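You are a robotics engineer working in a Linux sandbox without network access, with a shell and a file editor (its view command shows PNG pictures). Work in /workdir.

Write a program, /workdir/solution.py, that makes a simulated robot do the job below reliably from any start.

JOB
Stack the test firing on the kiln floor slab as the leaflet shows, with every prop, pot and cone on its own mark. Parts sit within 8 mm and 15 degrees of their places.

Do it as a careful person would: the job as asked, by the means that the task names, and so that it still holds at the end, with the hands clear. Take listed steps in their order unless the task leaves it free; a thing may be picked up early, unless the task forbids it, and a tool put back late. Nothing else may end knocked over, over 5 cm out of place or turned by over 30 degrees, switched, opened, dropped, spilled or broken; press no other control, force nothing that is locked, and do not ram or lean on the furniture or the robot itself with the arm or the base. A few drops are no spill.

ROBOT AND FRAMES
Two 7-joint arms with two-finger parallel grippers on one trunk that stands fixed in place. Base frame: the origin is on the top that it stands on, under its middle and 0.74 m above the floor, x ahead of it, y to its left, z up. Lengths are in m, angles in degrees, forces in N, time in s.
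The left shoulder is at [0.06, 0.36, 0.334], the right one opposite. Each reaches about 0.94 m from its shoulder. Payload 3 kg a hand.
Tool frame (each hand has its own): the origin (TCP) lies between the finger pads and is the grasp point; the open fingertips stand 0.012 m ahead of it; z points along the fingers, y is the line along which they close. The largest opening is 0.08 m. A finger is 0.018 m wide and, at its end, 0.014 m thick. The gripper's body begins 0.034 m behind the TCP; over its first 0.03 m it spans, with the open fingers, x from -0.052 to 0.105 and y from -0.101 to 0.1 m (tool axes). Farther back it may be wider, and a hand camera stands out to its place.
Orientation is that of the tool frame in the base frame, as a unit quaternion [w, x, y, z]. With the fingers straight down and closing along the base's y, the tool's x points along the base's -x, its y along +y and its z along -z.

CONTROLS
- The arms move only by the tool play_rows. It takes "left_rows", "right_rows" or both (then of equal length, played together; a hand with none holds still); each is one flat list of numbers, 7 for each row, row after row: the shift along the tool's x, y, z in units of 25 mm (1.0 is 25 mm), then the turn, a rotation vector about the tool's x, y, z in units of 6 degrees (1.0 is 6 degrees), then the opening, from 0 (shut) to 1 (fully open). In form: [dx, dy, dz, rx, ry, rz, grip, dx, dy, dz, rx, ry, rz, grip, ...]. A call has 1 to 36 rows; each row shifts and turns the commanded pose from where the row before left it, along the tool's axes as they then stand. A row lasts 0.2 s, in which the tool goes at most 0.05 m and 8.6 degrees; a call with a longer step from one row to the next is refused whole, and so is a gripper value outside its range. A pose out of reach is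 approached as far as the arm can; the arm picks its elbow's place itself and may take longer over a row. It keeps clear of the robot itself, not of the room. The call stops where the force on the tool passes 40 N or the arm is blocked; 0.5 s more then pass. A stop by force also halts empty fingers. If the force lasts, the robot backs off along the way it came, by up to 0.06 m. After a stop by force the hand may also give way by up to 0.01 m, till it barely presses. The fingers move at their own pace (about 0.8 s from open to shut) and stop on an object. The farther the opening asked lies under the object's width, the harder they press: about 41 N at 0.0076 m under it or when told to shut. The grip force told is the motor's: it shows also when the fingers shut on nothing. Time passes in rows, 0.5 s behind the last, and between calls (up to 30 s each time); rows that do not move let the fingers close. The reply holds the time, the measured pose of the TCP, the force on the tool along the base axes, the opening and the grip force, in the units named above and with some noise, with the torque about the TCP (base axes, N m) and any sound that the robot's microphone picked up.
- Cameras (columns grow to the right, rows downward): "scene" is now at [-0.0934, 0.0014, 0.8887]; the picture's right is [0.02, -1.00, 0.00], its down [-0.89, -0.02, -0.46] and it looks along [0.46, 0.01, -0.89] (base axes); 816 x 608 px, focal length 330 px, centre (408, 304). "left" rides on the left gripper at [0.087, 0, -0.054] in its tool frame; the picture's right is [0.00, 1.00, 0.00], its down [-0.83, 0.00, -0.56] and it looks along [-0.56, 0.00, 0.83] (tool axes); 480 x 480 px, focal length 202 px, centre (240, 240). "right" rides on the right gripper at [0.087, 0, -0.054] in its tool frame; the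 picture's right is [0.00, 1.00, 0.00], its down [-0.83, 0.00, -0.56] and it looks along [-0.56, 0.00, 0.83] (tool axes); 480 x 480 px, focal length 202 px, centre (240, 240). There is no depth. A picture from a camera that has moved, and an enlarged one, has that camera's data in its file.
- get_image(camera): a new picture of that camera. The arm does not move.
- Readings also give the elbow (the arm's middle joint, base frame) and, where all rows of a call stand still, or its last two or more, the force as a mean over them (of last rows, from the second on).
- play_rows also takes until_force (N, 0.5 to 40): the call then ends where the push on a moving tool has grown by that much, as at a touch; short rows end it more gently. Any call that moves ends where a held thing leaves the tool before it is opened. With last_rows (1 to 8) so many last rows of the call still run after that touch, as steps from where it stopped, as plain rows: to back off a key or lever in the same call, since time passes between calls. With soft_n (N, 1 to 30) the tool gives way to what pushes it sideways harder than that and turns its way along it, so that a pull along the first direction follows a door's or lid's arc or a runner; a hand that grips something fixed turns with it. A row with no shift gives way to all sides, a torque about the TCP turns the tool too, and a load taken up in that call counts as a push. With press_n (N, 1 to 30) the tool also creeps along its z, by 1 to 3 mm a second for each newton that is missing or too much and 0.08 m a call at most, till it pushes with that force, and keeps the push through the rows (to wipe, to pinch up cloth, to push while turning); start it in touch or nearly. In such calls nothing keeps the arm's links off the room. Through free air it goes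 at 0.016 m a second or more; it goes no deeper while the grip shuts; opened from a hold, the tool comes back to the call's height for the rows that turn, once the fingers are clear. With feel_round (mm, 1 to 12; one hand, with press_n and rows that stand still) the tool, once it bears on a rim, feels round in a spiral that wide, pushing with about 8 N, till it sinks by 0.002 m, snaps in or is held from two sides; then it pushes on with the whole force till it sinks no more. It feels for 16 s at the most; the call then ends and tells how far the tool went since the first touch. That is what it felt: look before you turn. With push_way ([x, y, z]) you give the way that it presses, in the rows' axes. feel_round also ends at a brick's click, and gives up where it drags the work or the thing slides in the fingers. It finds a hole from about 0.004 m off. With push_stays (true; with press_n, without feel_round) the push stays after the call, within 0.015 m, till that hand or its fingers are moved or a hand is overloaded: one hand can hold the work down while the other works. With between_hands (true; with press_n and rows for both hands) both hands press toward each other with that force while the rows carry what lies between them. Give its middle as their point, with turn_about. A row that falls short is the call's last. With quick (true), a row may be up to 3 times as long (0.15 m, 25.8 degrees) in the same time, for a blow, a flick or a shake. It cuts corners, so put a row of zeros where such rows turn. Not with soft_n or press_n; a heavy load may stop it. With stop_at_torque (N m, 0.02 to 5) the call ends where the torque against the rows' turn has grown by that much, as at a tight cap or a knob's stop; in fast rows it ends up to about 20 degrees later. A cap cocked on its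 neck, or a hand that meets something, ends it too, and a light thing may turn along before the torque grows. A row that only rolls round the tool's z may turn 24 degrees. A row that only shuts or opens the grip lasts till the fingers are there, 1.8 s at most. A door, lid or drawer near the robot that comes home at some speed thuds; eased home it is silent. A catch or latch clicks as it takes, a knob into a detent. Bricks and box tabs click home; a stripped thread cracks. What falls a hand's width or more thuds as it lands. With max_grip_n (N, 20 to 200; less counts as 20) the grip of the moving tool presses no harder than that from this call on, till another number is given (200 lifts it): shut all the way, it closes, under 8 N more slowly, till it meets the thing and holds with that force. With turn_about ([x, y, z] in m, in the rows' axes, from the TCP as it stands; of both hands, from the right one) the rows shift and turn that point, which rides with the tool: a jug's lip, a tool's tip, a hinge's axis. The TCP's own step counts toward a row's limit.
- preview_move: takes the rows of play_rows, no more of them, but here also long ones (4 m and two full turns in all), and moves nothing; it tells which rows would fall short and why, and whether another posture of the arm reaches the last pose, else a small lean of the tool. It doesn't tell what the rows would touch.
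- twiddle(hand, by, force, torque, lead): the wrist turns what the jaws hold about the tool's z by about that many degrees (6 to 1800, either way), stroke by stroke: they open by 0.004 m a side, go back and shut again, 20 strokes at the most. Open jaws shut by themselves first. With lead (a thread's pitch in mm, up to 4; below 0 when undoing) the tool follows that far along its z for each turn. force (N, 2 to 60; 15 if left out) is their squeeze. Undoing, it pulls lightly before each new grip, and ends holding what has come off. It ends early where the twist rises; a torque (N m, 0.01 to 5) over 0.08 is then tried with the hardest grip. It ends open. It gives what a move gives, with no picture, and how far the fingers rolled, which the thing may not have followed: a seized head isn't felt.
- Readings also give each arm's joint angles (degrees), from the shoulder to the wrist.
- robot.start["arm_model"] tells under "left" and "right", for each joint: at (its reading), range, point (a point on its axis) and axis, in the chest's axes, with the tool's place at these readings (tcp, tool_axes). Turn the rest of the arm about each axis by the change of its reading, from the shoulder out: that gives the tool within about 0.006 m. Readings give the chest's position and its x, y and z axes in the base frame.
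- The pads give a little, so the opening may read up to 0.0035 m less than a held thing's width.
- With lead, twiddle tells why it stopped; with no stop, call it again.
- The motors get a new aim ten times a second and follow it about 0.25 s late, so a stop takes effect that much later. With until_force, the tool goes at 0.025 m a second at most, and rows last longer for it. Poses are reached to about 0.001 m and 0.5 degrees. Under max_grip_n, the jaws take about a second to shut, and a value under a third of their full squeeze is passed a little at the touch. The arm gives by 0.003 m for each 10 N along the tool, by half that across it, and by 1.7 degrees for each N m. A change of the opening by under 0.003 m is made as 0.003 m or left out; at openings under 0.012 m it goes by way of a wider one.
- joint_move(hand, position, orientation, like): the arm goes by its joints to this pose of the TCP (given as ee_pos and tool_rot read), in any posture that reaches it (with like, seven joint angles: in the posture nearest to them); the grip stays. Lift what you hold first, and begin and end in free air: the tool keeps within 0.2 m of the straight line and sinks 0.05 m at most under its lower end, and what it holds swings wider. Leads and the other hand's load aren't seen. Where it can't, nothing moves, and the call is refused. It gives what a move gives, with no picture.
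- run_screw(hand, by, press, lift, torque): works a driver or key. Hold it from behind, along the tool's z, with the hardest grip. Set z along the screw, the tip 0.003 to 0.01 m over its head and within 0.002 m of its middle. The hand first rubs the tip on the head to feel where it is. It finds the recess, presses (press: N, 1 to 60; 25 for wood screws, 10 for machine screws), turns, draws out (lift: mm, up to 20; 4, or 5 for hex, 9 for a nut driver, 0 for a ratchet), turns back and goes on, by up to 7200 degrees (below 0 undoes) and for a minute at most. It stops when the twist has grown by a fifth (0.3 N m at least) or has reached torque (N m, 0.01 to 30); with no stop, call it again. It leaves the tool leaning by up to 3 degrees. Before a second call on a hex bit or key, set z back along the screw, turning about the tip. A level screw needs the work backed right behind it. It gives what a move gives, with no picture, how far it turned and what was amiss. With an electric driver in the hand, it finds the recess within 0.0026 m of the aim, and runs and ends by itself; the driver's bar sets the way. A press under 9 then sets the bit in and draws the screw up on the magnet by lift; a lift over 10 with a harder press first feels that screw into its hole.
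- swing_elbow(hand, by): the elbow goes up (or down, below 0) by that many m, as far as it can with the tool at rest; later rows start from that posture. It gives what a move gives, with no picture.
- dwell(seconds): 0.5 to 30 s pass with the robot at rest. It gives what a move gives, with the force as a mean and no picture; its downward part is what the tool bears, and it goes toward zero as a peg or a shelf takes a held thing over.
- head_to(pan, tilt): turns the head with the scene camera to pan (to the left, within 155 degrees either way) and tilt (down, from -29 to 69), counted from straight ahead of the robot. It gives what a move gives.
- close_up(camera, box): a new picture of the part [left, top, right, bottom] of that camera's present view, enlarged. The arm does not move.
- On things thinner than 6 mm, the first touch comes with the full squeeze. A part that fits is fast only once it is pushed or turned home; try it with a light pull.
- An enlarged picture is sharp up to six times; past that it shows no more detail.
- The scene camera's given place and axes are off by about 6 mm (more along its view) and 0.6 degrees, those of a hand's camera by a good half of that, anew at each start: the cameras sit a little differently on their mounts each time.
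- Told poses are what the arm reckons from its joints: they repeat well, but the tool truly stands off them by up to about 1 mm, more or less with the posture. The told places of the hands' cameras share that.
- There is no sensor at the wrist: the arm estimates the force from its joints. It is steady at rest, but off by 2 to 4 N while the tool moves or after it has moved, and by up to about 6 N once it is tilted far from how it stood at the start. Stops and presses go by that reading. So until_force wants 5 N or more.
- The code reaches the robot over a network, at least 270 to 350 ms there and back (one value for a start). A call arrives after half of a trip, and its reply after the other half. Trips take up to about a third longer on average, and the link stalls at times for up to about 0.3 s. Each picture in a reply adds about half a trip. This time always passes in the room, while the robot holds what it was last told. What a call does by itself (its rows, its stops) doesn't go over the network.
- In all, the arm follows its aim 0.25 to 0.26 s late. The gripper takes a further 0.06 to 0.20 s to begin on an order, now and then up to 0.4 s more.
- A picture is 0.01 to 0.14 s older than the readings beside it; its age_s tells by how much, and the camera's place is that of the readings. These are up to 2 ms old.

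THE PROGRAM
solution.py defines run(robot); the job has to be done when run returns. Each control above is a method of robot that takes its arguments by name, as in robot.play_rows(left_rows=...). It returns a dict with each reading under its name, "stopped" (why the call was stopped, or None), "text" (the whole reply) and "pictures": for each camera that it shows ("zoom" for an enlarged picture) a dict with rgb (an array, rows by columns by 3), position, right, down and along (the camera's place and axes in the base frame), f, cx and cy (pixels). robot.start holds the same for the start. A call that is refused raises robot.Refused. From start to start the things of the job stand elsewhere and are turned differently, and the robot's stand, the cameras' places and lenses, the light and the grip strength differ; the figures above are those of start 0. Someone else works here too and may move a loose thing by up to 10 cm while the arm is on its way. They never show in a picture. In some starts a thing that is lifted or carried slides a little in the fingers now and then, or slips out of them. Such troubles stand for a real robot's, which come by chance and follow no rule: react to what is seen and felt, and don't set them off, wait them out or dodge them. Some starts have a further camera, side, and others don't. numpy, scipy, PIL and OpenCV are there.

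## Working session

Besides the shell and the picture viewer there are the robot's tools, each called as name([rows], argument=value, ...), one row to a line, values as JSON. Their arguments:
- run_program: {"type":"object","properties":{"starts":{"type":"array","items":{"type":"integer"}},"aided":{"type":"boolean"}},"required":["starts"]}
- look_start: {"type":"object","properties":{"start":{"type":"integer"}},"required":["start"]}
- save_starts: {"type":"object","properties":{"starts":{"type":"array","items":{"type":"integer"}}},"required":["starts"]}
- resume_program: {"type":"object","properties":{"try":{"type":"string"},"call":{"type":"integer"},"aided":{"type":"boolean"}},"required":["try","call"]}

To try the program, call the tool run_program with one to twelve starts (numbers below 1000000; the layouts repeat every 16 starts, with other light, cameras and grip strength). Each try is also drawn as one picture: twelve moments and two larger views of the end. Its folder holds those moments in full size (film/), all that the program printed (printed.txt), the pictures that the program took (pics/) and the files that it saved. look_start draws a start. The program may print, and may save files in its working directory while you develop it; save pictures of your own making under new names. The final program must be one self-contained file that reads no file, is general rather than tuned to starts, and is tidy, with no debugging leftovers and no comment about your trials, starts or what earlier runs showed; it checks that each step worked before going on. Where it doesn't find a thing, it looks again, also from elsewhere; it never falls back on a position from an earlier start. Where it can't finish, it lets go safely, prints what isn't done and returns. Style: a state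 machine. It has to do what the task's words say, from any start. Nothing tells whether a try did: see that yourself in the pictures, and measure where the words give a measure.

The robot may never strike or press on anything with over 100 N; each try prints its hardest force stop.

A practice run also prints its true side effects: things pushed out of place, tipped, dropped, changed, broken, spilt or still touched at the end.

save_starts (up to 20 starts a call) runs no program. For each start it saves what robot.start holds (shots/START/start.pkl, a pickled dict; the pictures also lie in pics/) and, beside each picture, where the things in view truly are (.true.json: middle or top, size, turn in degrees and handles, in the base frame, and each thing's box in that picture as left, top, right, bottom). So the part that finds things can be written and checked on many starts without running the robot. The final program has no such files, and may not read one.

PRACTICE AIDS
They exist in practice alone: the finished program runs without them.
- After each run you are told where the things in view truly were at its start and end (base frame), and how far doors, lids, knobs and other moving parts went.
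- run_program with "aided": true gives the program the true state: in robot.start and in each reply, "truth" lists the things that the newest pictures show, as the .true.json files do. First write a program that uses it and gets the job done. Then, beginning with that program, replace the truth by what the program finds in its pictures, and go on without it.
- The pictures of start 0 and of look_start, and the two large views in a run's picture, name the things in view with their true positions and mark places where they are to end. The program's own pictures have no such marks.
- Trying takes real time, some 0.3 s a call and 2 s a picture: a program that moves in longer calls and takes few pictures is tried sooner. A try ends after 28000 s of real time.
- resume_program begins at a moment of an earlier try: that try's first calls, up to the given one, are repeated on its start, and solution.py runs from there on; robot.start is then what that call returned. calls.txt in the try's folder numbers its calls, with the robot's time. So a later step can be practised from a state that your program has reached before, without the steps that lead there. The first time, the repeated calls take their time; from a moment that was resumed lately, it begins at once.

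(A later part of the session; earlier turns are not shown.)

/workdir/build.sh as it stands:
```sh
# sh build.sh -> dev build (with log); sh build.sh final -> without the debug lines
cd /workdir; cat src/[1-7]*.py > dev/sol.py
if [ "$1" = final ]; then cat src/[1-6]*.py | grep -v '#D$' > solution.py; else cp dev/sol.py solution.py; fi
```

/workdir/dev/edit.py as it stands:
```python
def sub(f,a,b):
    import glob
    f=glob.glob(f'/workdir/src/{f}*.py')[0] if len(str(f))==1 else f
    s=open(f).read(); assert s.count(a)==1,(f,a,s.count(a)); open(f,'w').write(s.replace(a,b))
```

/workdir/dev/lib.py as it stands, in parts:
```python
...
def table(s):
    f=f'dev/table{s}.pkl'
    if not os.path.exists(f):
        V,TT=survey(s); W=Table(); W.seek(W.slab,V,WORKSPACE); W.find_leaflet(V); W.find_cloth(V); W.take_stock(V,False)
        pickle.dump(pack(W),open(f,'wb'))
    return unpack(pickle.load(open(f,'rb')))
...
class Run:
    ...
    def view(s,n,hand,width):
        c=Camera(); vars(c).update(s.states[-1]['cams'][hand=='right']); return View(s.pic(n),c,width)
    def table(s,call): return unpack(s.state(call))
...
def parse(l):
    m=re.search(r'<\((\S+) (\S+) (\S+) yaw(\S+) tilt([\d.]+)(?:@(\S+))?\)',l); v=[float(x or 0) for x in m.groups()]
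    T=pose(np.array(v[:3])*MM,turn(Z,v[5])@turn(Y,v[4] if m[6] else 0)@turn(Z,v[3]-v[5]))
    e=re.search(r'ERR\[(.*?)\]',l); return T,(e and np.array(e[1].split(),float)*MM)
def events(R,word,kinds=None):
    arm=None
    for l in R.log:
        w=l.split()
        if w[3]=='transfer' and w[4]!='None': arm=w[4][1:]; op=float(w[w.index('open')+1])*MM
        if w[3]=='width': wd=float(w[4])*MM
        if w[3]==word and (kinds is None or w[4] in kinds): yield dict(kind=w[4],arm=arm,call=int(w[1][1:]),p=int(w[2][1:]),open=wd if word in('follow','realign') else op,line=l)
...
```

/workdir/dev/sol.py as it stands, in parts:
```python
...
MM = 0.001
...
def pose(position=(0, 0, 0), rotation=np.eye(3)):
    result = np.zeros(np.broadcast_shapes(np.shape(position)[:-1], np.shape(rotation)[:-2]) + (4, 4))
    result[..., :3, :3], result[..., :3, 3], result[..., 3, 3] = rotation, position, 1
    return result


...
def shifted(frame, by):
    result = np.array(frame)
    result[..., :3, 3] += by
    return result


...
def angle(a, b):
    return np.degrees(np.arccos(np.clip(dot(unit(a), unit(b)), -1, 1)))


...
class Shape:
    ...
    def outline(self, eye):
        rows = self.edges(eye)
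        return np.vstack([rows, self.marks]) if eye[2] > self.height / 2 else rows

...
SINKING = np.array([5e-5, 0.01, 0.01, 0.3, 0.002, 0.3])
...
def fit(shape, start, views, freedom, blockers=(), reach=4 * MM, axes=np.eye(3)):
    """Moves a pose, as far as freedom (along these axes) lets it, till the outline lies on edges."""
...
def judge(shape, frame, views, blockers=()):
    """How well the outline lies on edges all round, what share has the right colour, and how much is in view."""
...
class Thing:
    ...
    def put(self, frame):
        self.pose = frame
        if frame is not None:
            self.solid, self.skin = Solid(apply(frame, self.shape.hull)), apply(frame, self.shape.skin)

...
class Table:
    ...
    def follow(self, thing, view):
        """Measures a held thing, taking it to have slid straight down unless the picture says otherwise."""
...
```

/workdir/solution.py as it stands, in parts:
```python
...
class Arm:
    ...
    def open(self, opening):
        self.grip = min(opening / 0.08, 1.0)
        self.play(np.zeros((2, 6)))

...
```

```bash
cd /workdir && cat dev/cones.py; cat dev/e1.py; grep -n "follow \(teal\|pink\|white\)" runs/017_start{8,12,14}/log.txt | head -70
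```

```text
import re,sys,glob,numpy as np
np.set_printoptions(precision=1,suppress=True)
for f in [g for a in sys.argv[1:] for g in sorted(glob.glob(f'runs/{a}*/log.txt'))]:
    C=[];H=[];stop=''
    for l in open(f):
        m=re.search(r'ERR\[(.*?)\]',l); e=m and np.array(m[1].split(),float)
        w=l.split()
        if w[3]=='follow': C.append((w[4],e,'FREE' in l))
        if w[3]=='realign': H.append((w[4],e))
        if w[3]=='delivery': mark='MARK' in l; arm=w[4][1:]
        if w[3]=='down' and C[-1][0] in('teal','white','pink') and mark:
            print(f[5:-8],w[2],arm,C[-1][0],'cone',C[-2][1],'F'*C[-2][2],'holder',H[-2][1],H[-1][1],'rel',None if C[-2][1] is None else (H[-1][1]-C[-2][1])[:2],' '.join(w[4:7]))
from edit import sub
import re
f='/workdir/src/8_drop.py'; s=open(f).read()
s=re.sub(r'_PLANS = .*?\)\]\n','''_PLANS = [dict(teal=-0.01, pink=-0.4), dict(shelf=0.35, white=-0.85), dict(holder=0.5, red=0.7), dict(white=-0.3, prop=-0.9),
          dict(blue=-0.9, teal=0.7, yellow=0.9), dict(shelf=0.85, pink=-0.01), dict(shelf=0.6, holder=0.7)]
''',s,flags=re.S)
s=s.replace('''self.joints + f * (joints - self.joints))
''','''self.joints + abs(f) * (joints - self.joints))
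        if f < 0:
            self.glide(shifted(self.tool, 0.03 * Z))
            for by in (-38, 38):
                T = self.tool @ pose(rotation=turn(Y, by))
                if abs(self.posture(T) - self.posture(self.tool)).max() < 80 and np.isfinite(self.strain(self.posture(T), T)):
                    self.glide(T)
                    break
''')
open(f,'w').write(s)
runs/017_start8/log.txt:227:445 c266 p106 follow teal <(590.3 203.3 81.4 yaw0 tilt0.0) e1.00 c1.00 s0.49>  -1.00 [-0.0 -0.1 -1.0] ERR[-0.7 1.3 -0.6] tilt 0
runs/017_start8/log.txt:232:450 c269 p107 follow teal <(514.3 34.4 165.0 yaw-15 tilt0.3) e0.91 c1.00 s0.52>  -0.91 [-0.0 0.3 -0.6] ERR[0.3 1.4 -1.0] tilt 0
runs/017_start8/log.txt:234:453 c272 p109 follow teal <(514.7 34.6 136.0 yaw-15 tilt0.2) e0.96 c0.97 s0.52>  -0.96 [-0.0 -0.2 -0.1] ERR[-0.3 1.6 -1.0] tilt 1
runs/017_start8/log.txt:238:458 c277 p111 follow teal <(514.7 33.8 135.4 yaw-15 tilt0.3) e0.91 c1.00 s0.52>  -0.91 [-0.0 0.0 0.0] ERR[-0.3 1.8 -0.6] tilt 0
runs/017_start8/log.txt:255:489 c296 p118 follow white <(593.9 310.6 82.0 yaw0 tilt0.2) e0.96 c0.99 s0.51>  -0.96 [-0.0 -0.3 0.0] ERR[-0.1 -0.4 0.0] tilt 0
runs/017_start8/log.txt:286:574 c347 p139 follow white <(471.6 165.2 61.8 yaw-67 tilt89.0@-74) e0.79 c1.00 s0.74>  -0.79 [0.0 -0.3 1.6] ERR[-0.4 0.2 1.8] tilt 90
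runs/017_start8/log.txt:291:578 c350 p140 follow white <(461.9 303.2 59.9 yaw-32 tilt89.9@46) e0.77 c1.00 s0.72>  -0.77 [0.0 0.4 -0.8] ERR[-0.1 -0.8 0.9] tilt 91
runs/017_start8/log.txt:292:581 c352 p141 follow white <(462.3 302.5 20.8 yaw-41 tilt90.0@45) e0.76 c1.00 s0.72>  -0.76 [0.0 0.1 0.2] ERR[-0.7 -0.5 0.8] tilt 91
runs/017_start8/log.txt:305:608 c366 p146 follow white <(460.7 301.9 59.1 yaw35 tilt88.0@46) e0.76 c1.00 s0.84>  -0.76 [-0.0 -0.5 -1.7] ERR[-2.3 -1.1 -0.9] tilt 90
runs/017_start8/log.txt:312:630 c377 p147 follow white <(461.7 302.6 84.4 yaw-103 tilt0.3) e0.87 c1.00 s0.84>  -0.87 [0.0 0.6 2.4] ERR[-0.3 -0.4 0.4] tilt 2
runs/017_start8/log.txt:313:633 c379 p148 follow white <(462.1 302.9 41.5 yaw-103 tilt0.3) e0.88 c1.00 s0.86>  -0.88 [0.0 -0.2 -1.0] ERR[0.1 -1.1 -0.5] tilt 2
runs/017_start8/log.txt:329:661 c395 p153 follow white <(462.4 304.9 83.4 yaw-104 tilt0.0) e0.99 c0.83 s0.48>  -0.99 [0.0 -0.2 1.8] ERR[0.4 -0.1 0.4] tilt 0
runs/017_start8/log.txt:334:668 c399 p154 follow white <(516.8 3.9 165.1 yaw-89 tilt0.1) e1.00 c0.96 s0.48>  -1.00 [0.0 0.0 -0.6] ERR[-0.2 -0.1 0.1] tilt 0
runs/017_start8/log.txt:337:671 c402 p156 follow white <(516.9 4.1 135.0 yaw-89 tilt0.1) e0.99 c0.97 s0.48>  -0.99 [0.0 0.3 0.5] ERR[-0.1 0.1 -0.0] tilt 0
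runs/017_start8/log.txt:353:699 c421 p163 follow pink <(591.1 255.7 83.3 yaw-0 tilt0.1) e1.00 c0.97 s0.45>  -1.00 [-0.0 -0.1 1.2] ERR[0.1 -0.3 1.3] tilt 0
runs/017_start8/log.txt:358:707 c425 p164 follow pink <(519.2 -27.4 165.6 yaw-45 tilt0.1) e1.00 c1.00 s0.47>  -1.00 [-0.0 -0.5 -0.4] ERR[-0.8 -0.4 0.6] tilt 0
runs/017_start8/log.txt:360:710 c428 p166 follow pink <(519.0 -26.8 135.2 yaw-45 tilt0.2) e1.00 c0.93 s0.37>  -1.00 [0.0 0.1 0.2] ERR[-1.0 -0.8 0.2] tilt 0
runs/017_start12/log.txt:233:457 c271 p106 follow teal <(599.9 184.1 81.4 yaw-0 tilt0.1) e1.00 c0.93 s0.51>  -1.00 [-0.0 -0.1 0.4] ERR[-0.1 -0.9 0.4] tilt 0
runs/017_start12/log.txt:238:463 c275 p107 follow teal <(505.7 51.0 165.4 yaw45 tilt0.2) e0.97 c1.00 s0.51>  -0.97 [-0.0 0.2 0.0] ERR[0.7 -0.0 0.4] tilt 0
runs/017_start12/log.txt:240:467 c278 p109 follow teal <(506.0 50.0 135.4 yaw45 tilt0.3) e0.98 c1.00 s0.51>  -0.98 [-0.0 -0.0 -0.1] ERR[1.0 -0.0 0.4] tilt 0
runs/017_start12/log.txt:253:492 c294 p115 follow white <(601.1 295.4 81.4 yaw0 tilt0.2) e0.97 c0.95 s0.51>  -0.97 [-0.0 -0.1 0.3] ERR[1.1 -0.6 -0.6] tilt 0
runs/017_start12/log.txt:258:498 c298 p116 follow white <(503.0 21.0 166.5 yaw-60 tilt0.3) e0.93 c0.97 s0.51>  -0.93 [-0.0 -0.3 0.3] ERR[-0.0 -1.0 -0.5] tilt 0
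runs/017_start12/log.txt:260:502 c301 p118 follow white <(502.2 20.4 135.3 yaw-60 tilt0.2) e0.99 c0.94 s0.42>  -0.99 [-0.0 0.1 0.3] ERR[0.2 -0.6 0.3] tilt 0
runs/017_start12/log.txt:273:528 c317 p124 follow pink <(599.0 239.1 82.9 yaw0 tilt0.1) e1.00 c0.97 s0.49>  -1.00 [0.0 -0.2 1.2] ERR[0.0 0.1 0.9] tilt 0
runs/017_start12/log.txt:306:607 c368 p145 follow pink <(582.7 278.4 60.6 yaw92 tilt89.3@89) e0.94 c1.00 s0.83>  -0.94 [-0.0 -0.2 0.2] ERR[-0.3 -0.6 -0.4] tilt 90
runs/017_start12/log.txt:311:616 c372 p146 follow pink <(550.9 282.7 83.2 yaw-91 tilt0.5) e0.97 c1.00 s0.69>  -0.97 [0.0 0.4 1.1] ERR[-0.1 -0.3 0.2] tilt 1
runs/017_start12/log.txt:312:620 c374 p147 follow pink <(552.1 281.9 39.9 yaw-91 tilt0.5) e0.95 c1.00 s0.82>  -0.95 [0.0 0.2 -1.9] ERR[0.1 -0.1 -1.1] tilt 1
runs/017_start12/log.txt:324:643 c389 p152 follow pink <(552.5 283.6 82.4 yaw-91 tilt0.2) e1.00 c0.95 s0.51>  -1.00 [-0.0 0.2 0.4] ERR[0.5 0.6 0.4] tilt 0
runs/017_start12/log.txt:329:650 c393 p153 follow pink <(497.9 -8.8 166.2 yaw148 tilt0.3) e1.00 c1.00 s0.51>  -1.00 [0.0 -0.2 0.8] ERR[-0.1 0.2 1.2] tilt 0
runs/017_start12/log.txt:331:654 c396 p155 follow pink <(499.0 -8.2 134.4 yaw148 tilt0.2) e1.00 c0.97 s0.42>  -1.00 [-0.0 -0.2 -0.7] ERR[0.0 -0.2 0.4] tilt 0
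runs/017_start14/log.txt:229:467 c264 p106 follow teal <(599.8 185.1 82.3 yaw0 tilt0.4) e1.00 c0.98 s0.52>  -1.00 [0.0 0.2 0.8] ERR[-0.2 1.1 0.3] tilt 0
runs/017_start14/log.txt:259:547 c314 p127 follow pink <(599.7 240.4 82.4 yaw-0 tilt0.2) e0.95 c1.00 s0.63>  -0.95 [-0.0 -0.0 0.2] ERR[0.7 0.4 0.4] tilt 0
runs/017_start14/log.txt:290:630 c363 p148 follow teal <(615.0 244.2 61.1 yaw113 tilt89.5@75) e0.99 c1.00 s0.60>  -0.99 [-0.0 -0.1 0.4] ERR[0.0 1.2 0.1] tilt 90
runs/017_start14/log.txt:295:635 c366 p149 follow teal <(635.2 -87.8 51.6 yaw-41 tilt89.9@-14) e0.98 c1.00 s0.59>  -0.98 [-0.0 -0.1 0.1] ERR[0.2 1.2 0.6] tilt 91
runs/017_start14/log.txt:296:639 c368 p150 follow teal <(634.7 -87.9 11.8 yaw-116 tilt90.1@-14) e0.98 c1.00 s0.59>  -0.98 [-0.0 0.2 0.4] ERR[0.7 1.1 0.8] tilt 91
runs/017_start14/log.txt:311:675 c384 p155 follow teal <(633.2 -89.2 51.4 yaw-78 tilt90.0@-14) e0.91 c1.00 s1.00>  -0.91 [-0.0 -0.4 0.6] ERR[-0.8 -0.2 0.4] tilt 90
runs/017_start14/log.txt:316:686 c388 p156 follow teal <(634.9 -29.3 79.0 yaw105 tilt0.7) e0.88 c1.00 s1.00>  -0.88 [-0.0 -0.2 5.5] ERR[-0.1 -1.3 4.0] tilt 0
runs/017_start14/log.txt:317:688 c390 p157 follow teal <(635.0 -29.2 124.9 yaw105 tilt1.5) e0.76 c1.00 s0.81>  -0.76 [-0.0 0.3 1.3] ERR[-0.0 -1.2 5.9] tilt 0
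runs/017_start14/log.txt:322:696 c393 p158 follow teal <(633.0 -89.8 51.6 yaw144 tilt90.4@-16) e0.67 c0.75 s1.00>  -0.62 [-0.0 0.0 -0.2] ERR[6.0 -1.8 0.6] tilt 91
runs/017_start14/log.txt:323:700 c395 p159 follow teal <(633.4 -88.8 11.9 yaw42 tilt89.8@-14) e0.83 c1.00 s1.00>  -0.83 [0.0 0.2 0.7] ERR[6.4 -1.8 0.9] tilt 90
runs/017_start14/log.txt:336:725 c408 p164 follow teal <(627.5 -87.9 51.7 yaw19 tilt89.4@-14) e0.81 c1.00 s0.88>  -0.81 [-0.0 0.1 0.4] ERR[-0.5 0.1 -0.3] tilt 90
runs/017_start14/log.txt:341:736 c412 p165 follow teal <(634.5 -29.9 78.7 yaw106 tilt0.2) e0.97 c1.00 s1.00>  -0.97 [-0.0 -0.8 5.2] ERR[-0.5 -0.9 3.7] tilt 1
runs/017_start14/log.txt:342:738 c414 p166 follow teal <(634.3 -29.7 122.0 yaw106 tilt0.3) e0.99 c1.00 s1.00>  -0.99 [0.0 -0.1 -1.6] ERR[-0.7 -0.7 2.0] tilt 1
runs/017_start14/log.txt:347:747 c417 p167 follow teal <(627.4 -88.5 52.2 yaw-6 tilt89.6@-15) e0.97 c1.00 s1.00>  -0.97 [-0.0 0.2 0.5] ERR[3.4 -0.5 0.2] tilt 90
runs/017_start14/log.txt:348:750 c419 p168 follow teal <(627.7 -87.6 11.3 yaw-3 tilt89.7@-14) e0.98 c1.00 s1.00>  -0.98 [-0.0 0.2 0.4] ERR[2.7 -0.6 0.3] tilt 90
runs/017_start14/log.txt:361:774 c431 p173 follow teal <(624.0 -87.5 51.7 yaw154 tilt90.5@-14) e0.96 c1.00 s0.96>  -0.96 [-0.0 -0.6 -0.3] ERR[-1.0 0.5 -0.3] tilt 90
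runs/017_start14/log.txt:366:784 c435 p174 follow teal <(634.6 -28.7 76.1 yaw105 tilt0.4) e0.86 c1.00 s0.86>  -0.86 [-0.0 0.3 3.1] ERR[-0.4 -0.7 2.1] tilt 1
runs/017_start14/log.txt:367:787 c437 p175 follow teal <(634.7 -28.6 121.0 yaw105 tilt0.5) e0.93 c1.00 s0.97>  -0.93 [-0.0 -0.4 0.1] ERR[-0.3 -0.6 2.0] tilt 1
runs/017_start14/log.txt:373:795 c440 p176 follow teal <(624.4 -89.0 52.3 yaw134 tilt90.2@-14) e0.85 c0.88 s0.87>  -0.85 [0.0 0.3 0.6] ERR[2.4 -1.0 0.3] tilt 90
runs/017_start14/log.txt:374:799 c442 p177 follow teal <(624.0 -88.1 11.1 yaw147 tilt90.2@-16) e0.97 c1.00 s1.00>  -0.97 [0.0 0.2 0.2] ERR[2.0 -1.1 0.1] tilt 90
runs/017_start14/log.txt:387:822 c454 p182 follow teal <(622.0 -86.4 51.4 yaw149 tilt90.8@-15) e0.97 c1.00 s0.83>  -0.97 [-0.0 -0.0 0.9] ERR[0.0 -0.4 0.4] tilt 90
runs/017_start14/log.txt:392:832 c458 p183 follow teal <(633.8 -29.6 75.6 yaw105 tilt0.7) e0.91 c1.00 s0.83>  -0.91 [-0.0 -0.7 2.7] ERR[-0.2 -1.6 1.6] tilt 1
runs/017_start14/log.txt:393:835 c460 p184 follow teal <(634.5 -29.5 120.3 yaw105 tilt0.6) e0.97 c1.00 s0.83>  -0.97 [-0.0 0.3 -0.4] ERR[-0.5 -0.5 1.3] tilt 1
runs/017_start14/log.txt:398:843 c463 p185 follow teal <(622.4 -87.3 51.6 yaw157 tilt90.7@-14) e0.99 c1.00 s1.00>  -0.99 [0.0 0.1 0.4] ERR[2.4 -0.3 0.6] tilt 91
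runs/017_start14/log.txt:399:847 c465 p186 follow teal <(621.9 -87.3 11.4 yaw157 tilt90.7@-14) e0.99 c1.00 s0.90>  -0.99 [0.0 -0.1 0.1] ERR[1.9 -1.3 0.4] tilt 91
runs/017_start14/log.txt:412:870 c477 p191 follow teal <(619.2 -84.7 52.7 yaw-8 tilt88.2@-15) e0.69 c1.00 s1.00>  -0.69 [-0.0 -0.1 -0.6] ERR[0.2 -0.7 0.7] tilt 90
runs/017_start14/log.txt:418:879 c481 p192 follow teal <(634.5 -87.5 79.2 yaw135 tilt0.2) e0.84 c1.00 s1.00>  -0.84 [-0.1 -0.3 6.1] ERR[0.5 -1.5 5.2] tilt 2
runs/017_start14/log.txt:419:882 c483 p193 follow teal <(634.2 -87.6 125.5 yaw135 tilt0.3) e0.74 c1.00 s1.00>  -0.74 [-0.1 -0.0 0.5] ERR[0.2 -1.6 6.5] tilt 2
runs/017_start14/log.txt:424:890 c486 p194 follow teal <(619.1 -85.3 52.8 yaw-7 tilt87.9@-15) e0.80 c1.00 s1.00>  -0.80 [0.0 0.1 0.4] ERR[7.1 -2.3 1.8] tilt 90
runs/017_start14/log.txt:425:893 c488 p195 follow teal <(619.2 -85.0 11.4 yaw-8 tilt88.5@-14) e0.81 c1.00 s1.00>  -0.81 [0.0 0.1 -0.0] ERR[7.2 -2.0 1.4] tilt 90
runs/017_start14/log.txt:438:916 c500 p200 follow teal <(611.7 -82.2 53.0 yaw-7 tilt89.0@-15) e0.74 c1.00 s1.00>  -0.74 [-0.0 -0.3 1.7] ERR[-1.3 -0.2 1.0] tilt 90
runs/017_start14/log.txt:443:926 c504 p201 follow teal <(635.2 -87.9 83.7 yaw136 tilt3.4@-139) e0.35 c1.00 s0.83>  -0.35 [0.0 0.3 11.1] ERR[1.2 -1.9 8.7] tilt 1
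runs/017_start14/log.txt:446:930 c507 p202 follow teal <(634.1 -88.6 128.6 yaw136 tilt0.3) e0.46 c1.00 s1.00>  -0.46 [0.0 -0.7 10.2] ERR[0.1 -2.6 8.6] tilt 1
runs/017_start14/log.txt:451:938 c510 p203 follow teal <(612.3 -84.0 51.2 yaw-7 tilt88.7@-13) e0.68 c0.62 s1.00>  -0.53 [0.0 0.5 -0.9] ERR[9.3 -2.0 0.2] tilt 89
runs/017_start14/log.txt:453:942 c512 p204 follow teal <(610.6 -83.5 13.5 yaw-7 tilt88.9@-14) e0.68 c1.00 s1.00>  -0.68 [-0.0 -0.5 1.9] ERR[8.6 -2.5 2.5] tilt 89
runs/017_start14/log.txt:466:966 c524 p209 follow teal <(603.2 -79.8 51.5 yaw95 tilt90.2@-14) e0.97 c1.00 s0.99>  -0.97 [-0.0 -0.3 -0.3] ERR[-0.8 0.2 0.5] tilt 90
runs/017_start14/log.txt:471:976 c528 p210 follow teal <(634.2 -28.9 71.5 yaw105 tilt6.1@-167) e0.34 c1.00 s0.76>  -0.34 [0.0 0.2 -1.9] ERR[0.2 -3.9 -2.5] tilt 2
runs/017_start14/log.txt:474:981 c531 p211 follow teal <(631.8 -29.9 119.8 yaw105 tilt3.5@18) e0.34 c1.00 s0.81>  -0.34 [-0.0 -2.5 1.7] ERR[-2.2 -3.9 0.8] tilt 2
runs/017_start14/log.txt:501:1060 c578 p232 follow teal <(632.3 -27.5 74.1 yaw0 tilt0.5) e0.99 c0.97 s0.52>  -0.99 [0.0 -0.4 0.9] ERR[-0.7 -1.5 1.1] tilt 0
runs/017_start14/log.txt:506:1068 c582 p233 follow teal <(510.9 23.7 164.9 yaw135 tilt0.2) e0.96 c0.97 s0.51>  -0.96 [0.0 0.4 0.0] ERR[0.9 -0.3 0.9] tilt 0
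```

```bash
cd /workdir && cat > dev/e1.py <<'EOF'
from edit import sub
sub(2,'''SINKING = np.array([5e-5, 0.01, 0.01, 0.3, 0.002, 0.3])
''','''SINKING = np.array([5e-5, 0.01, 0.01, 0.3, 0.002, 0.3])
HOVERING = np.array([0.01, 0.01, 3e-4, 0.01, 0.01, 0.3])
''')
sub(3,'''        sunk = fit(shape, thing.pose, [view], SINKING, blockers, 3 * MM, axes)
        slender = shape.radius < 0.01
        if sunk.edges < 0.8 or slender:
''','''        # A slender thing's outline shows neither its lean toward the camera nor, from straight above, its height.
        slender = shape.radius < 0.01
        blind = slender and angle(view.eye - thing.pose[:3, 3], Z) < 18
        sunk = fit(shape, thing.pose, [view], HOVERING if blind else SINKING, blockers, 3 * MM, axes)
        if (sunk.edges < 0.8 or slender) and not blind:
''')
sub(3,'''        # A slender thing's lean toward the camera doesn't show in its outline.
''','')
sub(6,'''        for nudge in (0, 0, 1.5, -1.5, 3, -3) if sunk else (0, 0, 0):
''','''        for attempt, nudge in enumerate((0, 0, 1.5, -1.5, 3, -3) if sunk else (0, 0, 0)):
''')
sub(6,'''off[2] < 3 * MM + sunk / 5:''','''off[2] < (0.52 * sunk or (3 + 2 * attempt) * MM):''')
EOF
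python3 dev/e1.py && sh build.sh && cat > dev/t22.py <<'EOF'
from lib import *
for d in ('017_start14','017_start8','017_start12'):
    R=Run(d)
    for e in events(R,'follow',('teal','pink','white')):
        T,err=parse(e['line'])
        v=R.view(e['p'],e['arm'],e['open']); W=R.table(e['call'])
        th=[t for t in W.parts if t.kind==e['kind']][0]
        T0=shifted(T,-err)
        if angle(v.eye-T0[:3,3],Z)>22: continue
        out=[]
        for dx in ([0,0,0],[2,0,0],[-2,1,1],[0,-2,-1]):
            th.put(shifted(T0,np.array(dx)*MM)); ok=W.follow(th,v)
            out.append(f"{ok} {fmt((th.pose-T0)[:3,3]/MM)} {judge(th.shape,th.pose,[v]).edges:.2f}")
        print(d,e['p'],f"{angle(v.eye-T0[:3,3],Z):.0f} tilt{angle(T0[:3,2],Z):.0f}",' | '.join(out))
EOF
python3 dev/t22.py
```

```text
017_start14 156 6 tilt0 True [-0.2 -0.8 0.0] 1.00 | True [-0.2 -0.8 0.0] 1.00 | True [-0.1 -0.9 1.0] 1.00 | True [-0.2 -0.7 -0.9] 0.99
017_start14 157 6 tilt0 True [-0.4 -0.5 0.1] 1.00 | True [-0.4 -0.5 0.1] 1.00 | True [-0.3 -0.5 1.0] 1.00 | True [-0.4 -0.4 -0.9] 0.99
017_start14 165 7 tilt0 True [-0.5 -0.5 0.0] 1.00 | True [-0.6 -0.5 0.0] 1.00 | True [-0.5 -0.6 1.0] 1.00 | True [-0.6 -0.4 -0.9] 1.00
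017_start14 166 7 tilt0 True [-0.6 -0.5 0.0] 1.00 | True [-0.6 -0.5 0.0] 1.00 | True [-0.5 -0.7 1.0] 1.00 | True [-0.6 -0.4 -0.9] 1.00
017_start14 174 7 tilt0 True [-0.5 -0.4 0.0] 1.00 | True [-0.5 -0.4 0.0] 1.00 | True [-0.4 -0.5 1.0] 1.00 | True [-0.6 -0.3 -0.9] 0.99
017_start14 175 7 tilt0 True [-0.3 -0.3 0.0] 1.00 | True [-0.3 -0.3 0.0] 1.00 | True [-0.3 -0.4 1.0] 1.00 | True [-0.4 -0.2 -1.0] 0.99
017_start14 183 8 tilt0 True [-0.1 -1.2 -0.0] 1.00 | True [-0.1 -1.3 0.0] 1.00 | True [-0.1 -1.4 1.0] 1.00 | True [-0.1 -1.1 -1.0] 1.00
017_start14 184 7 tilt0 True [-0.4 -0.2 0.0] 1.00 | True [-0.4 -0.3 0.0] 1.00 | True [-0.4 -0.4 1.0] 1.00 | True [-0.5 -0.1 -1.0] 1.00
017_start14 192 5 tilt0 True [0.0 -1.1 0.1] 0.81 | True [0.0 -1.1 0.1] 0.81 | True [0.0 -1.2 1.0] 0.83 | True [0.0 -1.1 -0.9] 0.78
017_start14 193 5 tilt0 True [-0.5 -0.8 0.1] 0.82 | True [-0.4 -0.8 0.1] 0.81 | True [-0.4 -0.9 1.0] 0.85 | True [-0.5 -0.9 -0.9] 0.77
017_start14 201 5 tilt3 True [-0.3 -1.3 0.0] 0.82 | True [-0.3 -1.3 0.0] 0.82 | True [-0.3 -1.3 1.0] 0.82 | True [-0.4 -1.3 -0.9] 0.81
017_start14 202 5 tilt0 True [-0.8 -1.0 0.0] 0.99 | True [-0.8 -1.0 0.0] 0.99 | True [-0.8 -1.1 1.0] 0.99 | True [-0.8 -1.0 -0.9] 0.98
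017_start14 210 9 tilt6 False [0.0 0.0 0.0] 0.17 | False [2.0 0.0 0.0] 0.20 | False [-2.0 1.0 1.0] 0.11 | False [0.0 -2.0 -1.0] 0.40
017_start14 211 8 tilt3 True [-0.6 -0.5 -0.0] 0.81 | True [-0.6 -0.4 -0.0] 0.88 | True [-0.7 -0.7 0.9] 0.77 | True [-0.6 -0.3 -1.0] 0.87
017_start14 251 4 tilt0 True [-0.0 -0.8 0.0] 1.00 | True [-0.0 -0.8 0.0] 1.00 | True [0.0 -0.8 1.0] 1.00 | True [-0.1 -0.7 -0.9] 1.00
017_start14 252 4 tilt0 True [-0.0 -1.0 0.1] 1.00 | True [-0.0 -1.0 0.1] 1.00 | True [0.0 -1.0 1.0] 1.00 | True [-0.0 -0.9 -0.9] 0.98
017_start14 253 4 tilt0 True [-0.7 -1.1 0.0] 0.98 | True [-0.7 -1.1 0.0] 0.97 | True [-0.7 -1.2 1.0] 1.00 | True [-0.7 -1.1 -0.9] 0.99
017_start14 261 6 tilt0 True [0.1 -0.9 0.0] 1.00 | True [0.1 -0.9 0.0] 1.00 | True [0.1 -1.0 1.0] 1.00 | True [0.1 -0.9 -0.9] 0.99
017_start14 262 6 tilt0 True [-0.4 -0.6 0.0] 1.00 | True [-0.4 -0.6 0.0] 1.00 | True [-0.4 -0.7 1.0] 1.00 | True [-0.5 -0.5 -0.9] 0.99
017_start8 147 8 tilt0 True [-0.2 -0.1 0.1] 0.95 | True [-0.1 -0.1 0.1] 0.97 | True [-0.2 0.1 1.0] 0.97 | True [-0.2 -0.3 -0.9] 0.91
017_start8 148 8 tilt0 True [0.1 -0.6 0.0] 0.97 | True [0.3 0.6 -0.1] 0.69 | True [-0.2 0.3 1.0] 0.72 | True [0.1 -0.7 -0.9] 0.94
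017_start12 146 9 tilt0 True [-0.2 -0.2 0.0] 1.00 | True [0.1 0.6 -0.1] 0.70 | True [-0.3 0.0 1.0] 1.00 | True [-0.1 -0.4 -1.0] 0.93
017_start12 147 9 tilt0 True [0.1 0.3 0.1] 0.95 | True [0.2 0.3 0.1] 0.95 | True [-1.2 2.1 1.0] 0.68 | True [0.2 0.0 -1.0] 0.91
```

```bash
cd /workdir && cat > dev/e1.py <<'EOF'
from edit import sub
sub(6,'''off[2] < (0.52 * sunk or (3 + 2 * attempt) * MM):''','''off[2] < (sunk / 2 if sunk else (3 + 2 * attempt) * MM):''')
EOF
python3 dev/e1.py && python3 dev/cones.py 015 016 | awk '{print $NF}' | tr -d ']' | sort -n | tail -5; sh build.sh final && wc solution.py && python3 -m pyflakes solution.py 2>&1 | head; grep -n "note(\|error(thing\|#D" solution.py; python3 - <<'EOF'
import ast,re
s=open('/workdir/solution.py').read()
t=ast.parse(s)
names=set()
for n in ast.walk(t):
    if isinstance(n,(ast.FunctionDef,ast.ClassDef)): names.add(n.name)
    if isinstance(n,ast.alias): names.add((n.asname or n.name))
for n in t.body:
    if isinstance(n,ast.Assign):
        for x in ast.walk(n.targets[0]):
            if isinstance(x,ast.Name): names.add(x.id)
for n in sorted(names):
    if len(re.findall(r'\b'+re.escape(n)+r'\b',s))<2: print('unused?',n)
print(max(map(len,s.splitlines())))
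EOF
free -g; nproc; df -h /workdir | tail -1
```

```text
0.7
0.8
1.4
11.4
11.5
 1816 11157 92168 solution.py
python3.13: No module named pyflakes
unused? approach
unused? carry
unused? check
unused? choose
unused? finish
unused? inspect
unused? recover
unused? set_down
unused? survey
139
               total        used        free      shared  buff/cache   available
Mem:               3           0           3           0           0           3
Swap:              0           0           0
2
/dev/vda        252G  5.1G   77G   7% /
```

```bash
cd /workdir && cp solution.py dev/final_018.py && sh build.sh
```

```text
(no output)
```

run_program(starts=[2009,2000,2004,2007,2006,2010,2013])

```text
start 2009: the program ran to its end; ended at 691 s after 398 calls; force stops 0; side effects: none; picture: runs/018_start2009/film.png
truly, at the start (base frame, m): kiln floor slab middle [0.455, 0.025, 0.009], turned 98.0 degrees; kiln prop middle [0.595, -0.381, 0.03], turned -49.0 degrees; kiln prop middle [0.669, -0.413, 0.03], turned 22.0 degrees; kiln prop middle [0.612, -0.229, 0.039], turned -83.0 degrees; round kiln shelf middle [0.458, -0.24, 0.033], turned 90.0 degrees; green bud vase middle [0.591, 0.401, 0.016], turned 2.0 degrees; blue test beaker middle [0.463, 0.257, 0.029], turned -149.0 degrees; red thumb pot middle [0.609, -0.008, 0.019], turned 125.0 degrees; yellow brush jar middle [0.699, 0.193, 0.015], turned 82.0 degrees; cone holder middle [0.662, 0.304, 0.014], turned 104.0 degrees; pink firing cone middle [0.616, 0.248, 0.037], turned 91.0 degrees; white firing cone middle [0.615, 0.303, 0.037], turned 91.0 degrees; teal firing cone middle [0.616, 0.193, 0.037], turned 91.0 degrees; test ware board middle [0.516, 0.247, 0.005], turned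 91.0 degrees; kiln furniture board middle [0.5, -0.24, 0.015], turned 90.0 degrees; yellow painting shirt middle [0.261, 0.48, 0.033], its own corners (two of the hem, then the upper outer ends) [[0.345, 0.489, 0.002], [0.275, 0.476, 0.001], [0.216, 0.578, 0.001], [0.321, 0.406, 0.001]], the middle of its top edge [0.174, 0.506, 0.002], 21% lying open
truly, at the end (base frame, m): kiln floor slab middle [0.455, 0.025, 0.009], turned 98.0 degrees; kiln prop middle [0.476, 0.076, 0.048], turned -49.0 degrees; kiln prop middle [0.489, -0.02, 0.048], turned 37.0 degrees; kiln prop middle [0.4, 0.016, 0.048], turned -113.0 degrees; round kiln shelf middle [0.456, 0.026, 0.082], turned 98.0 degrees; green bud vase middle [0.435, -0.025, 0.042], turned -37.0 degrees; blue test beaker middle [0.421, 0.068, 0.038], turned 76.0 degrees; red thumb pot middle [0.436, -0.02, 0.105], turned 125.0 degrees; yellow brush jar middle [0.425, 0.064, 0.107], turned -45.0 degrees; cone holder middle [0.502, 0.031, 0.094], turned 98.0 degrees; pink firing cone middle [0.506, 0.001, 0.119], turned 46.0 degrees; white firing cone middle [0.502, 0.031, 0.119], turned 75.0 degrees; teal firing cone middle [0.497, 0.06, 0.119], turned 77.0 degrees
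The test firing is stacked.

start 2000: the program ran to its end; ended at 549 s after 341 calls; force stops 0; side effects: none; picture: runs/018_start2000/film.png
truly, at the start (base frame, m): kiln floor slab middle [0.362, 0.088, 0.009], turned 47.0 degrees; kiln prop middle [0.419, -0.195, 0.03], turned -84.0 degrees; kiln prop middle [0.343, -0.194, 0.039], turned -57.0 degrees; kiln prop middle [0.486, -0.135, 0.03], turned 128.0 degrees; round kiln shelf middle [0.186, -0.1, 0.033], turned 42.0 degrees; green bud vase middle [0.718, 0.126, 0.024], turned -117.0 degrees; blue test beaker middle [0.477, -0.044, 0.02], turned -62.0 degrees; red thumb pot middle [0.665, 0.331, 0.019], turned -37.0 degrees; yellow brush jar middle [0.57, -0.024, 0.021], turned -94.0 degrees; cone holder middle [0.534, 0.337, 0.017], turned 126.0 degrees; pink firing cone middle [0.616, 0.13, 0.037], turned 46.0 degrees; white firing cone middle [0.654, 0.169, 0.037], turned 46.0 degrees; teal firing cone middle [0.578, 0.09, 0.037], turned 46.0 degrees; test ware board middle [0.543, 0.199, 0.005], turned 46.0 degrees; firing leaflet middle [0.196, 0.225, 0.133], turned 45.0 degrees; yellow painting shirt middle [0.559, 0.544, 0.033], its own corners (two of the hem, then the upper outer ends) [[0.625, 0.491, 0.002], [0.566, 0.531, 0.001], [0.597, 0.645, 0.001], [0.549, 0.449, 0.001]], the middle of its top edge [0.516, 0.624, 0.002], 21% lying open
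truly, at the end (base frame, m): kiln floor slab middle [0.362, 0.088, 0.009], turned 47.0 degrees; kiln prop middle [0.35, 0.033, 0.048], turned -27.0 degrees; kiln prop middle [0.32, 0.125, 0.048], turned 112.0 degrees; round kiln shelf middle [0.364, 0.088, 0.082], turned 47.0 degrees; green bud vase middle [0.311, 0.072, 0.042], turned -162.0 degrees; blue test beaker middle [0.374, 0.141, 0.038], turned 42.0 degrees; red thumb pot middle [0.316, 0.075, 0.105], turned -22.0 degrees; yellow brush jar middle [0.373, 0.137, 0.107], turned 10.0 degrees; cone holder middle [0.399, 0.058, 0.094], turned 47.0 degrees; pink firing cone middle [0.379, 0.036, 0.119], turned 32.0 degrees; white firing cone middle [0.399, 0.058, 0.119], turned -134.0 degrees; teal firing cone middle [0.42, 0.08, 0.119], turned 16.0 degrees; yellow painting shirt middle [0.559, 0.544, 0.033], its own corners (two of the hem, then the upper outer ends) [[0.625, 0.491, 0.002], [0.566, 0.531, 0.001], [0.597, 0.645, 0.001], [0.549, 0.449, 0.001]], the middle of its top edge [0.516, 0.624, 0.002], 21% lying open
The test firing is stacked.

start 2004: the program ran to its end; ended at 701 s after 403 calls; force stops 0; side effects: none; picture: runs/018_start2004/film.png
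truly, at the start (base frame, m): kiln floor slab middle [0.455, -0.015, 0.009], turned 81.0 degrees; kiln prop middle [0.678, -0.223, 0.03], turned -99.0 degrees; kiln prop middle [0.632, -0.12, 0.03], turned -37.0 degrees; kiln prop middle [0.689, -0.16, 0.03], turned 85.0 degrees; round kiln shelf middle [0.465, -0.252, 0.033], turned 90.0 degrees; green bud vase middle [0.586, 0.401, 0.016], turned 7.0 degrees; blue test beaker middle [0.645, -0.061, 0.02], turned -74.0 degrees; red thumb pot middle [0.344, 0.303, 0.016], turned 84.0 degrees; yellow brush jar middle [0.443, 0.233, 0.03], turned -72.0 degrees; cone holder middle [0.616, 0.06, 0.008], turned -150.0 degrees; pink firing cone middle [0.625, 0.251, 0.037], turned 94.0 degrees; white firing cone middle [0.621, 0.306, 0.037], turned 94.0 degrees; teal firing cone middle [0.63, 0.196, 0.037], turned 94.0 degrees; test ware board middle [0.526, 0.244, 0.005], turned 94.0 degrees; kiln furniture board middle [0.507, -0.252, 0.015], turned 90.0 degrees; firing leaflet middle [0.235, -0.001, 0.133], turned 91.0 degrees
truly, at the end (base frame, m): kiln floor slab middle [0.455, -0.015, 0.009], turned 81.0 degrees; kiln prop middle [0.476, -0.066, 0.048], turned -69.0 degrees; kiln prop middle [0.401, -0.006, 0.048], turned 9.0 degrees; kiln prop middle [0.491, 0.029, 0.048], turned 85.0 degrees; round kiln shelf middle [0.456, -0.014, 0.082], turned 81.0 degrees; green bud vase middle [0.422, -0.056, 0.042], turned 7.0 degrees; blue test beaker middle [0.436, 0.036, 0.038], turned -179.0 degrees; red thumb pot middle [0.424, -0.051, 0.105], turned 78.0 degrees; yellow brush jar middle [0.438, 0.031, 0.107], turned 168.0 degrees; cone holder middle [0.501, -0.022, 0.094], turned 81.0 degrees; pink firing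 cone middle [0.496, -0.052, 0.119], turned 64.0 degrees; white firing cone middle [0.501, -0.021, 0.119], turned 139.0 degrees; teal firing cone middle [0.506, 0.008, 0.119], turned -41.0 degrees
Setback: the right arm was stopped on its way
The test firing is stacked.

start 2007: the program ran to its end; ended at 728 s after 417 calls; force stops 0; side effects: none; picture: runs/018_start2007/film.png
truly, at the start (base frame, m): kiln floor slab middle [0.45, 0.008, 0.009], turned 96.0 degrees; kiln prop middle [0.564, -0.216, 0.039], turned -71.0 degrees; kiln prop middle [0.613, -0.415, 0.03], turned -36.0 degrees; kiln prop middle [0.671, -0.272, 0.03], turned -55.0 degrees; round kiln shelf middle [0.45, -0.23, 0.033], turned 92.0 degrees; green bud vase middle [0.675, 0.286, 0.024], turned 95.0 degrees; blue test beaker middle [0.413, 0.405, 0.02], turned -132.0 degrees; red thumb pot middle [0.671, 0.178, 0.016], turned -92.0 degrees; yellow brush jar middle [0.308, 0.302, 0.015], turned -75.0 degrees; cone holder middle [0.454, 0.281, 0.017], turned -152.0 degrees; pink firing cone middle [0.59, 0.243, 0.037], turned 90.0 degrees; white firing cone middle [0.59, 0.298, 0.037], turned 90.0 degrees; teal firing cone middle [0.59, 0.188, 0.037], turned 90.0 degrees; kiln furniture board middle [0.492, -0.228, 0.015], turned 92.0 degrees; test ware board middle [0.49, 0.243, 0.005], turned 90.0 degrees; yellow painting shirt middle [0.261, 0.48, 0.033], its own corners (two of the hem, then the upper outer ends) [[0.345, 0.49, 0.002], [0.275, 0.476, 0.001], [0.216, 0.578, 0.001], [0.321, 0.406, 0.001]], the middle of its top edge [0.174, 0.506, 0.002], 21% lying open
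truly, at the end (base frame, m): kiln floor slab middle [0.45, 0.008, 0.009], turned 96.0 degrees; kiln prop middle [0.395, 0.003, 0.048], turned -12.0 degrees; kiln prop middle [0.482, -0.037, 0.048], turned -36.0 degrees; kiln prop middle [0.472, 0.059, 0.048], turned -55.0 degrees; round kiln shelf middle [0.45, 0.008, 0.082], turned 96.0 degrees; green bud vase middle [0.428, -0.041, 0.042], turned -9.0 degrees; blue test beaker middle [0.417, 0.052, 0.038], turned 152.0 degrees; red thumb pot middle [0.429, -0.037, 0.105], turned 116.0 degrees; yellow brush jar middle [0.419, 0.046, 0.107], turned 81.0 degrees; cone holder middle [0.495, 0.011, 0.094], turned 96.0 degrees; pink firing cone middle [0.499, -0.019, 0.119], turned 59.0 degrees; white firing cone middle [0.496, 0.011, 0.119], turned 60.0 degrees; teal firing cone middle [0.492, 0.041, 0.119], turned 165.0 degrees
The test firing is stacked.

start 2006: the program ran to its end; ended at 622 s after 355 calls; force stops 0; side effects: none; picture: runs/018_start2006/film.png
truly, at the start (base frame, m): kiln floor slab middle [0.47, -0.027, 0.009], turned 84.0 degrees; kiln prop middle [0.621, -0.372, 0.013], turned -176.0 degrees; kiln prop middle [0.614, -0.44, 0.03], turned -122.0 degrees; kiln prop middle [0.614, -0.09, 0.03], turned 6.0 degrees; round kiln shelf middle [0.452, -0.239, 0.033], turned 91.0 degrees; green bud vase middle [0.382, 0.236, 0.033], turned 13.0 degrees; blue test beaker middle [0.621, 0.003, 0.02], turned 30.0 degrees; red thumb pot middle [0.456, 0.402, 0.019], turned -123.0 degrees; yellow brush jar middle [0.628, 0.063, 0.021], turned -40.0 degrees; cone holder middle [0.552, 0.233, 0.017], turned 92.0 degrees; pink firing cone middle [0.612, 0.236, 0.037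], turned 92.0 degrees; white firing cone middle [0.609, 0.291, 0.037], turned 92.0 degrees; teal firing cone middle [0.614, 0.181, 0.037], turned 92.0 degrees; test ware board middle [0.512, 0.232, 0.005], turned 92.0 degrees; kiln furniture board middle [0.494, -0.239, 0.015], turned 91.0 degrees; yellow painting shirt middle [0.261, 0.48, 0.033], its own corners (two of the hem, then the upper outer ends) [[0.345, 0.489, 0.002], [0.275, 0.476, 0.001], [0.216, 0.578, 0.001], [0.321, 0.406, 0.001]], the middle of its top edge [0.174, 0.506, 0.002], 21% lying open
truly, at the end (base frame, m): kiln floor slab middle [0.47, -0.027, 0.009], turned 84.0 degrees; kiln prop middle [0.503, 0.018, 0.048], turned -130.0 degrees; kiln prop middle [0.492, -0.079, 0.048], turned -137.0 degrees; kiln prop middle [0.415, -0.021, 0.048], turned -114.0 degrees; round kiln shelf middle [0.471, -0.025, 0.082], turned 84.0 degrees; green bud vase middle [0.438, -0.07, 0.042], turned -114.0 degrees; blue test beaker middle [0.449, 0.023, 0.038], turned -76.0 degrees; red thumb pot middle [0.441, -0.064, 0.105], turned -77.0 degrees; yellow brush jar middle [0.451, 0.019, 0.107], turned 7.0 degrees; cone holder middle [0.517, -0.032, 0.094], turned 84.0 degrees; pink firing cone middle [0.514, -0.061, 0.119], turned 62.0 degrees; white firing cone middle [0.517, -0.032, 0.119], turned 123.0 degrees; teal firing cone middle [0.52, -0.002, 0.119], turned -27.0 degrees
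The test firing is stacked.

start 2010: the program ran to its end; ended at 561 s after 348 calls; force stops 0; side effects: none; picture: runs/018_start2010/film.png
truly, at the start (base frame, m): kiln floor slab middle [0.422, 0.08, 0.009], turned 96.0 degrees; kiln prop middle [0.575, -0.348, 0.03], turned -153.0 degrees; kiln prop middle [0.624, -0.141, 0.03], turned -127.0 degrees; kiln prop middle [0.622, -0.24, 0.03], turned -15.0 degrees; round kiln shelf middle [0.403, -0.199, 0.033], turned 88.0 degrees; green bud vase middle [0.499, 0.309, 0.033], turned 122.0 degrees; blue test beaker middle [0.472, 0.246, 0.029], turned 165.0 degrees; red thumb pot middle [0.626, 0.352, 0.019], turned 29.0 degrees; yellow brush jar middle [0.23, 0.35, 0.021], turned -123.0 degrees; cone holder middle [0.582, 0.045, 0.008], turned -32.0 degrees; pink firing cone middle [0.55, 0.29, 0.037], turned 90.0 degrees; white firing cone middle [0.55, 0.345, 0.037], turned 90.0 degrees; teal firing cone middle [0.55, 0.235, 0.037], turned 90.0 degrees; test ware board middle [0.45, 0.29, 0.005], turned 90.0 degrees; kiln furniture board middle [0.445, -0.2, 0.015], turned 88.0 degrees
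truly, at the end (base frame, m): kiln floor slab middle [0.422, 0.08, 0.009], turned 96.0 degrees; kiln prop middle [0.454, 0.034, 0.048], turned -107.0 degrees; kiln prop middle [0.367, 0.073, 0.048], turned 172.0 degrees; kiln prop middle [0.445, 0.13, 0.048], turned -15.0 degrees; round kiln shelf middle [0.423, 0.08, 0.082], turned 96.0 degrees; green bud vase middle [0.399, 0.03, 0.042], turned -87.0 degrees; blue test beaker middle [0.39, 0.125, 0.038], turned 104.0 degrees; red thumb pot middle [0.401, 0.036, 0.105], turned -119.0 degrees; yellow brush jar middle [0.392, 0.12, 0.107], turned 57.0 degrees; cone holder middle [0.468, 0.086, 0.094], turned 96.0 degrees; pink firing cone middle [0.472, 0.057, 0.119], turned 60.0 degrees; white firing cone middle [0.468, 0.086, 0.119], turned 90.0 degrees; teal firing cone middle [0.465, 0.116, 0.119], turned 45.0 degrees
The test firing is stacked.

start 2013: the program ran to its end; ended at 666 s after 410 calls; force stops 0; side effects: none; picture: runs/018_start2013/film.png
truly, at the start (base frame, m): kiln floor slab middle [0.467, -0.003, 0.009], turned 94.0 degrees; kiln prop middle [0.463, -0.386, 0.03], turned 34.0 degrees; kiln prop middle [0.664, 0.11, 0.03], turned -177.0 degrees; kiln prop middle [0.64, -0.2, 0.039], turned -150.0 degrees; round kiln shelf middle [0.474, -0.224, 0.033], turned 89.0 degrees; green bud vase middle [0.316, 0.269, 0.016], turned 84.0 degrees; blue test beaker middle [0.687, 0.201, 0.02], turned -51.0 degrees; red thumb pot middle [0.611, -0.081, 0.019], turned -110.0 degrees; yellow brush jar middle [0.514, 0.389, 0.021], turned 24.0 degrees; cone holder middle [0.449, 0.231, 0.017], turned -30.0 degrees; pink firing cone middle [0.6, 0.24, 0.037], turned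 90.0 degrees; white firing cone middle [0.6, 0.295, 0.037], turned 90.0 degrees; teal firing cone middle [0.6, 0.185, 0.037], turned 90.0 degrees; test ware board middle [0.5, 0.24, 0.005], turned 90.0 degrees; kiln furniture board middle [0.516, -0.225, 0.015], turned 89.0 degrees; yellow painting shirt middle [0.261, 0.48, 0.033], its own corners (two of the hem, then the upper outer ends) [[0.345, 0.49, 0.002], [0.275, 0.476, 0.001], [0.216, 0.578, 0.001], [0.321, 0.406, 0.001]], the middle of its top edge [0.174, 0.506, 0.002], 21% lying open
truly, at the end (base frame, m): kiln floor slab middle [0.467, -0.003, 0.009], turned 94.0 degrees; kiln prop middle [0.499, -0.05, 0.048], turned 34.0 degrees; kiln prop middle [0.411, -0.007, 0.048], turned 126.0 degrees; kiln prop middle [0.492, 0.047, 0.048], turned -150.0 degrees; round kiln shelf middle [0.468, -0.003, 0.082], turned 94.0 degrees; green bud vase middle [0.443, -0.051, 0.042], turned 5.0 degrees; blue test beaker middle [0.437, 0.042, 0.038], turned -65.0 degrees; red thumb pot middle [0.445, -0.046, 0.105], turned -111.0 degrees; yellow brush jar middle [0.439, 0.037, 0.107], turned 24.0 degrees; cone holder middle [0.514, 0.003, 0.094], turned 93.0 degrees; pink firing cone middle [0.515, -0.027, 0.119], turned 60.0 degrees; white firing cone middle [0.514, 0.003, 0.119], turned 59.0 degrees; teal firing cone middle [0.513, 0.033, 0.119], turned 60.0 degrees
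The test firing is stacked.
```

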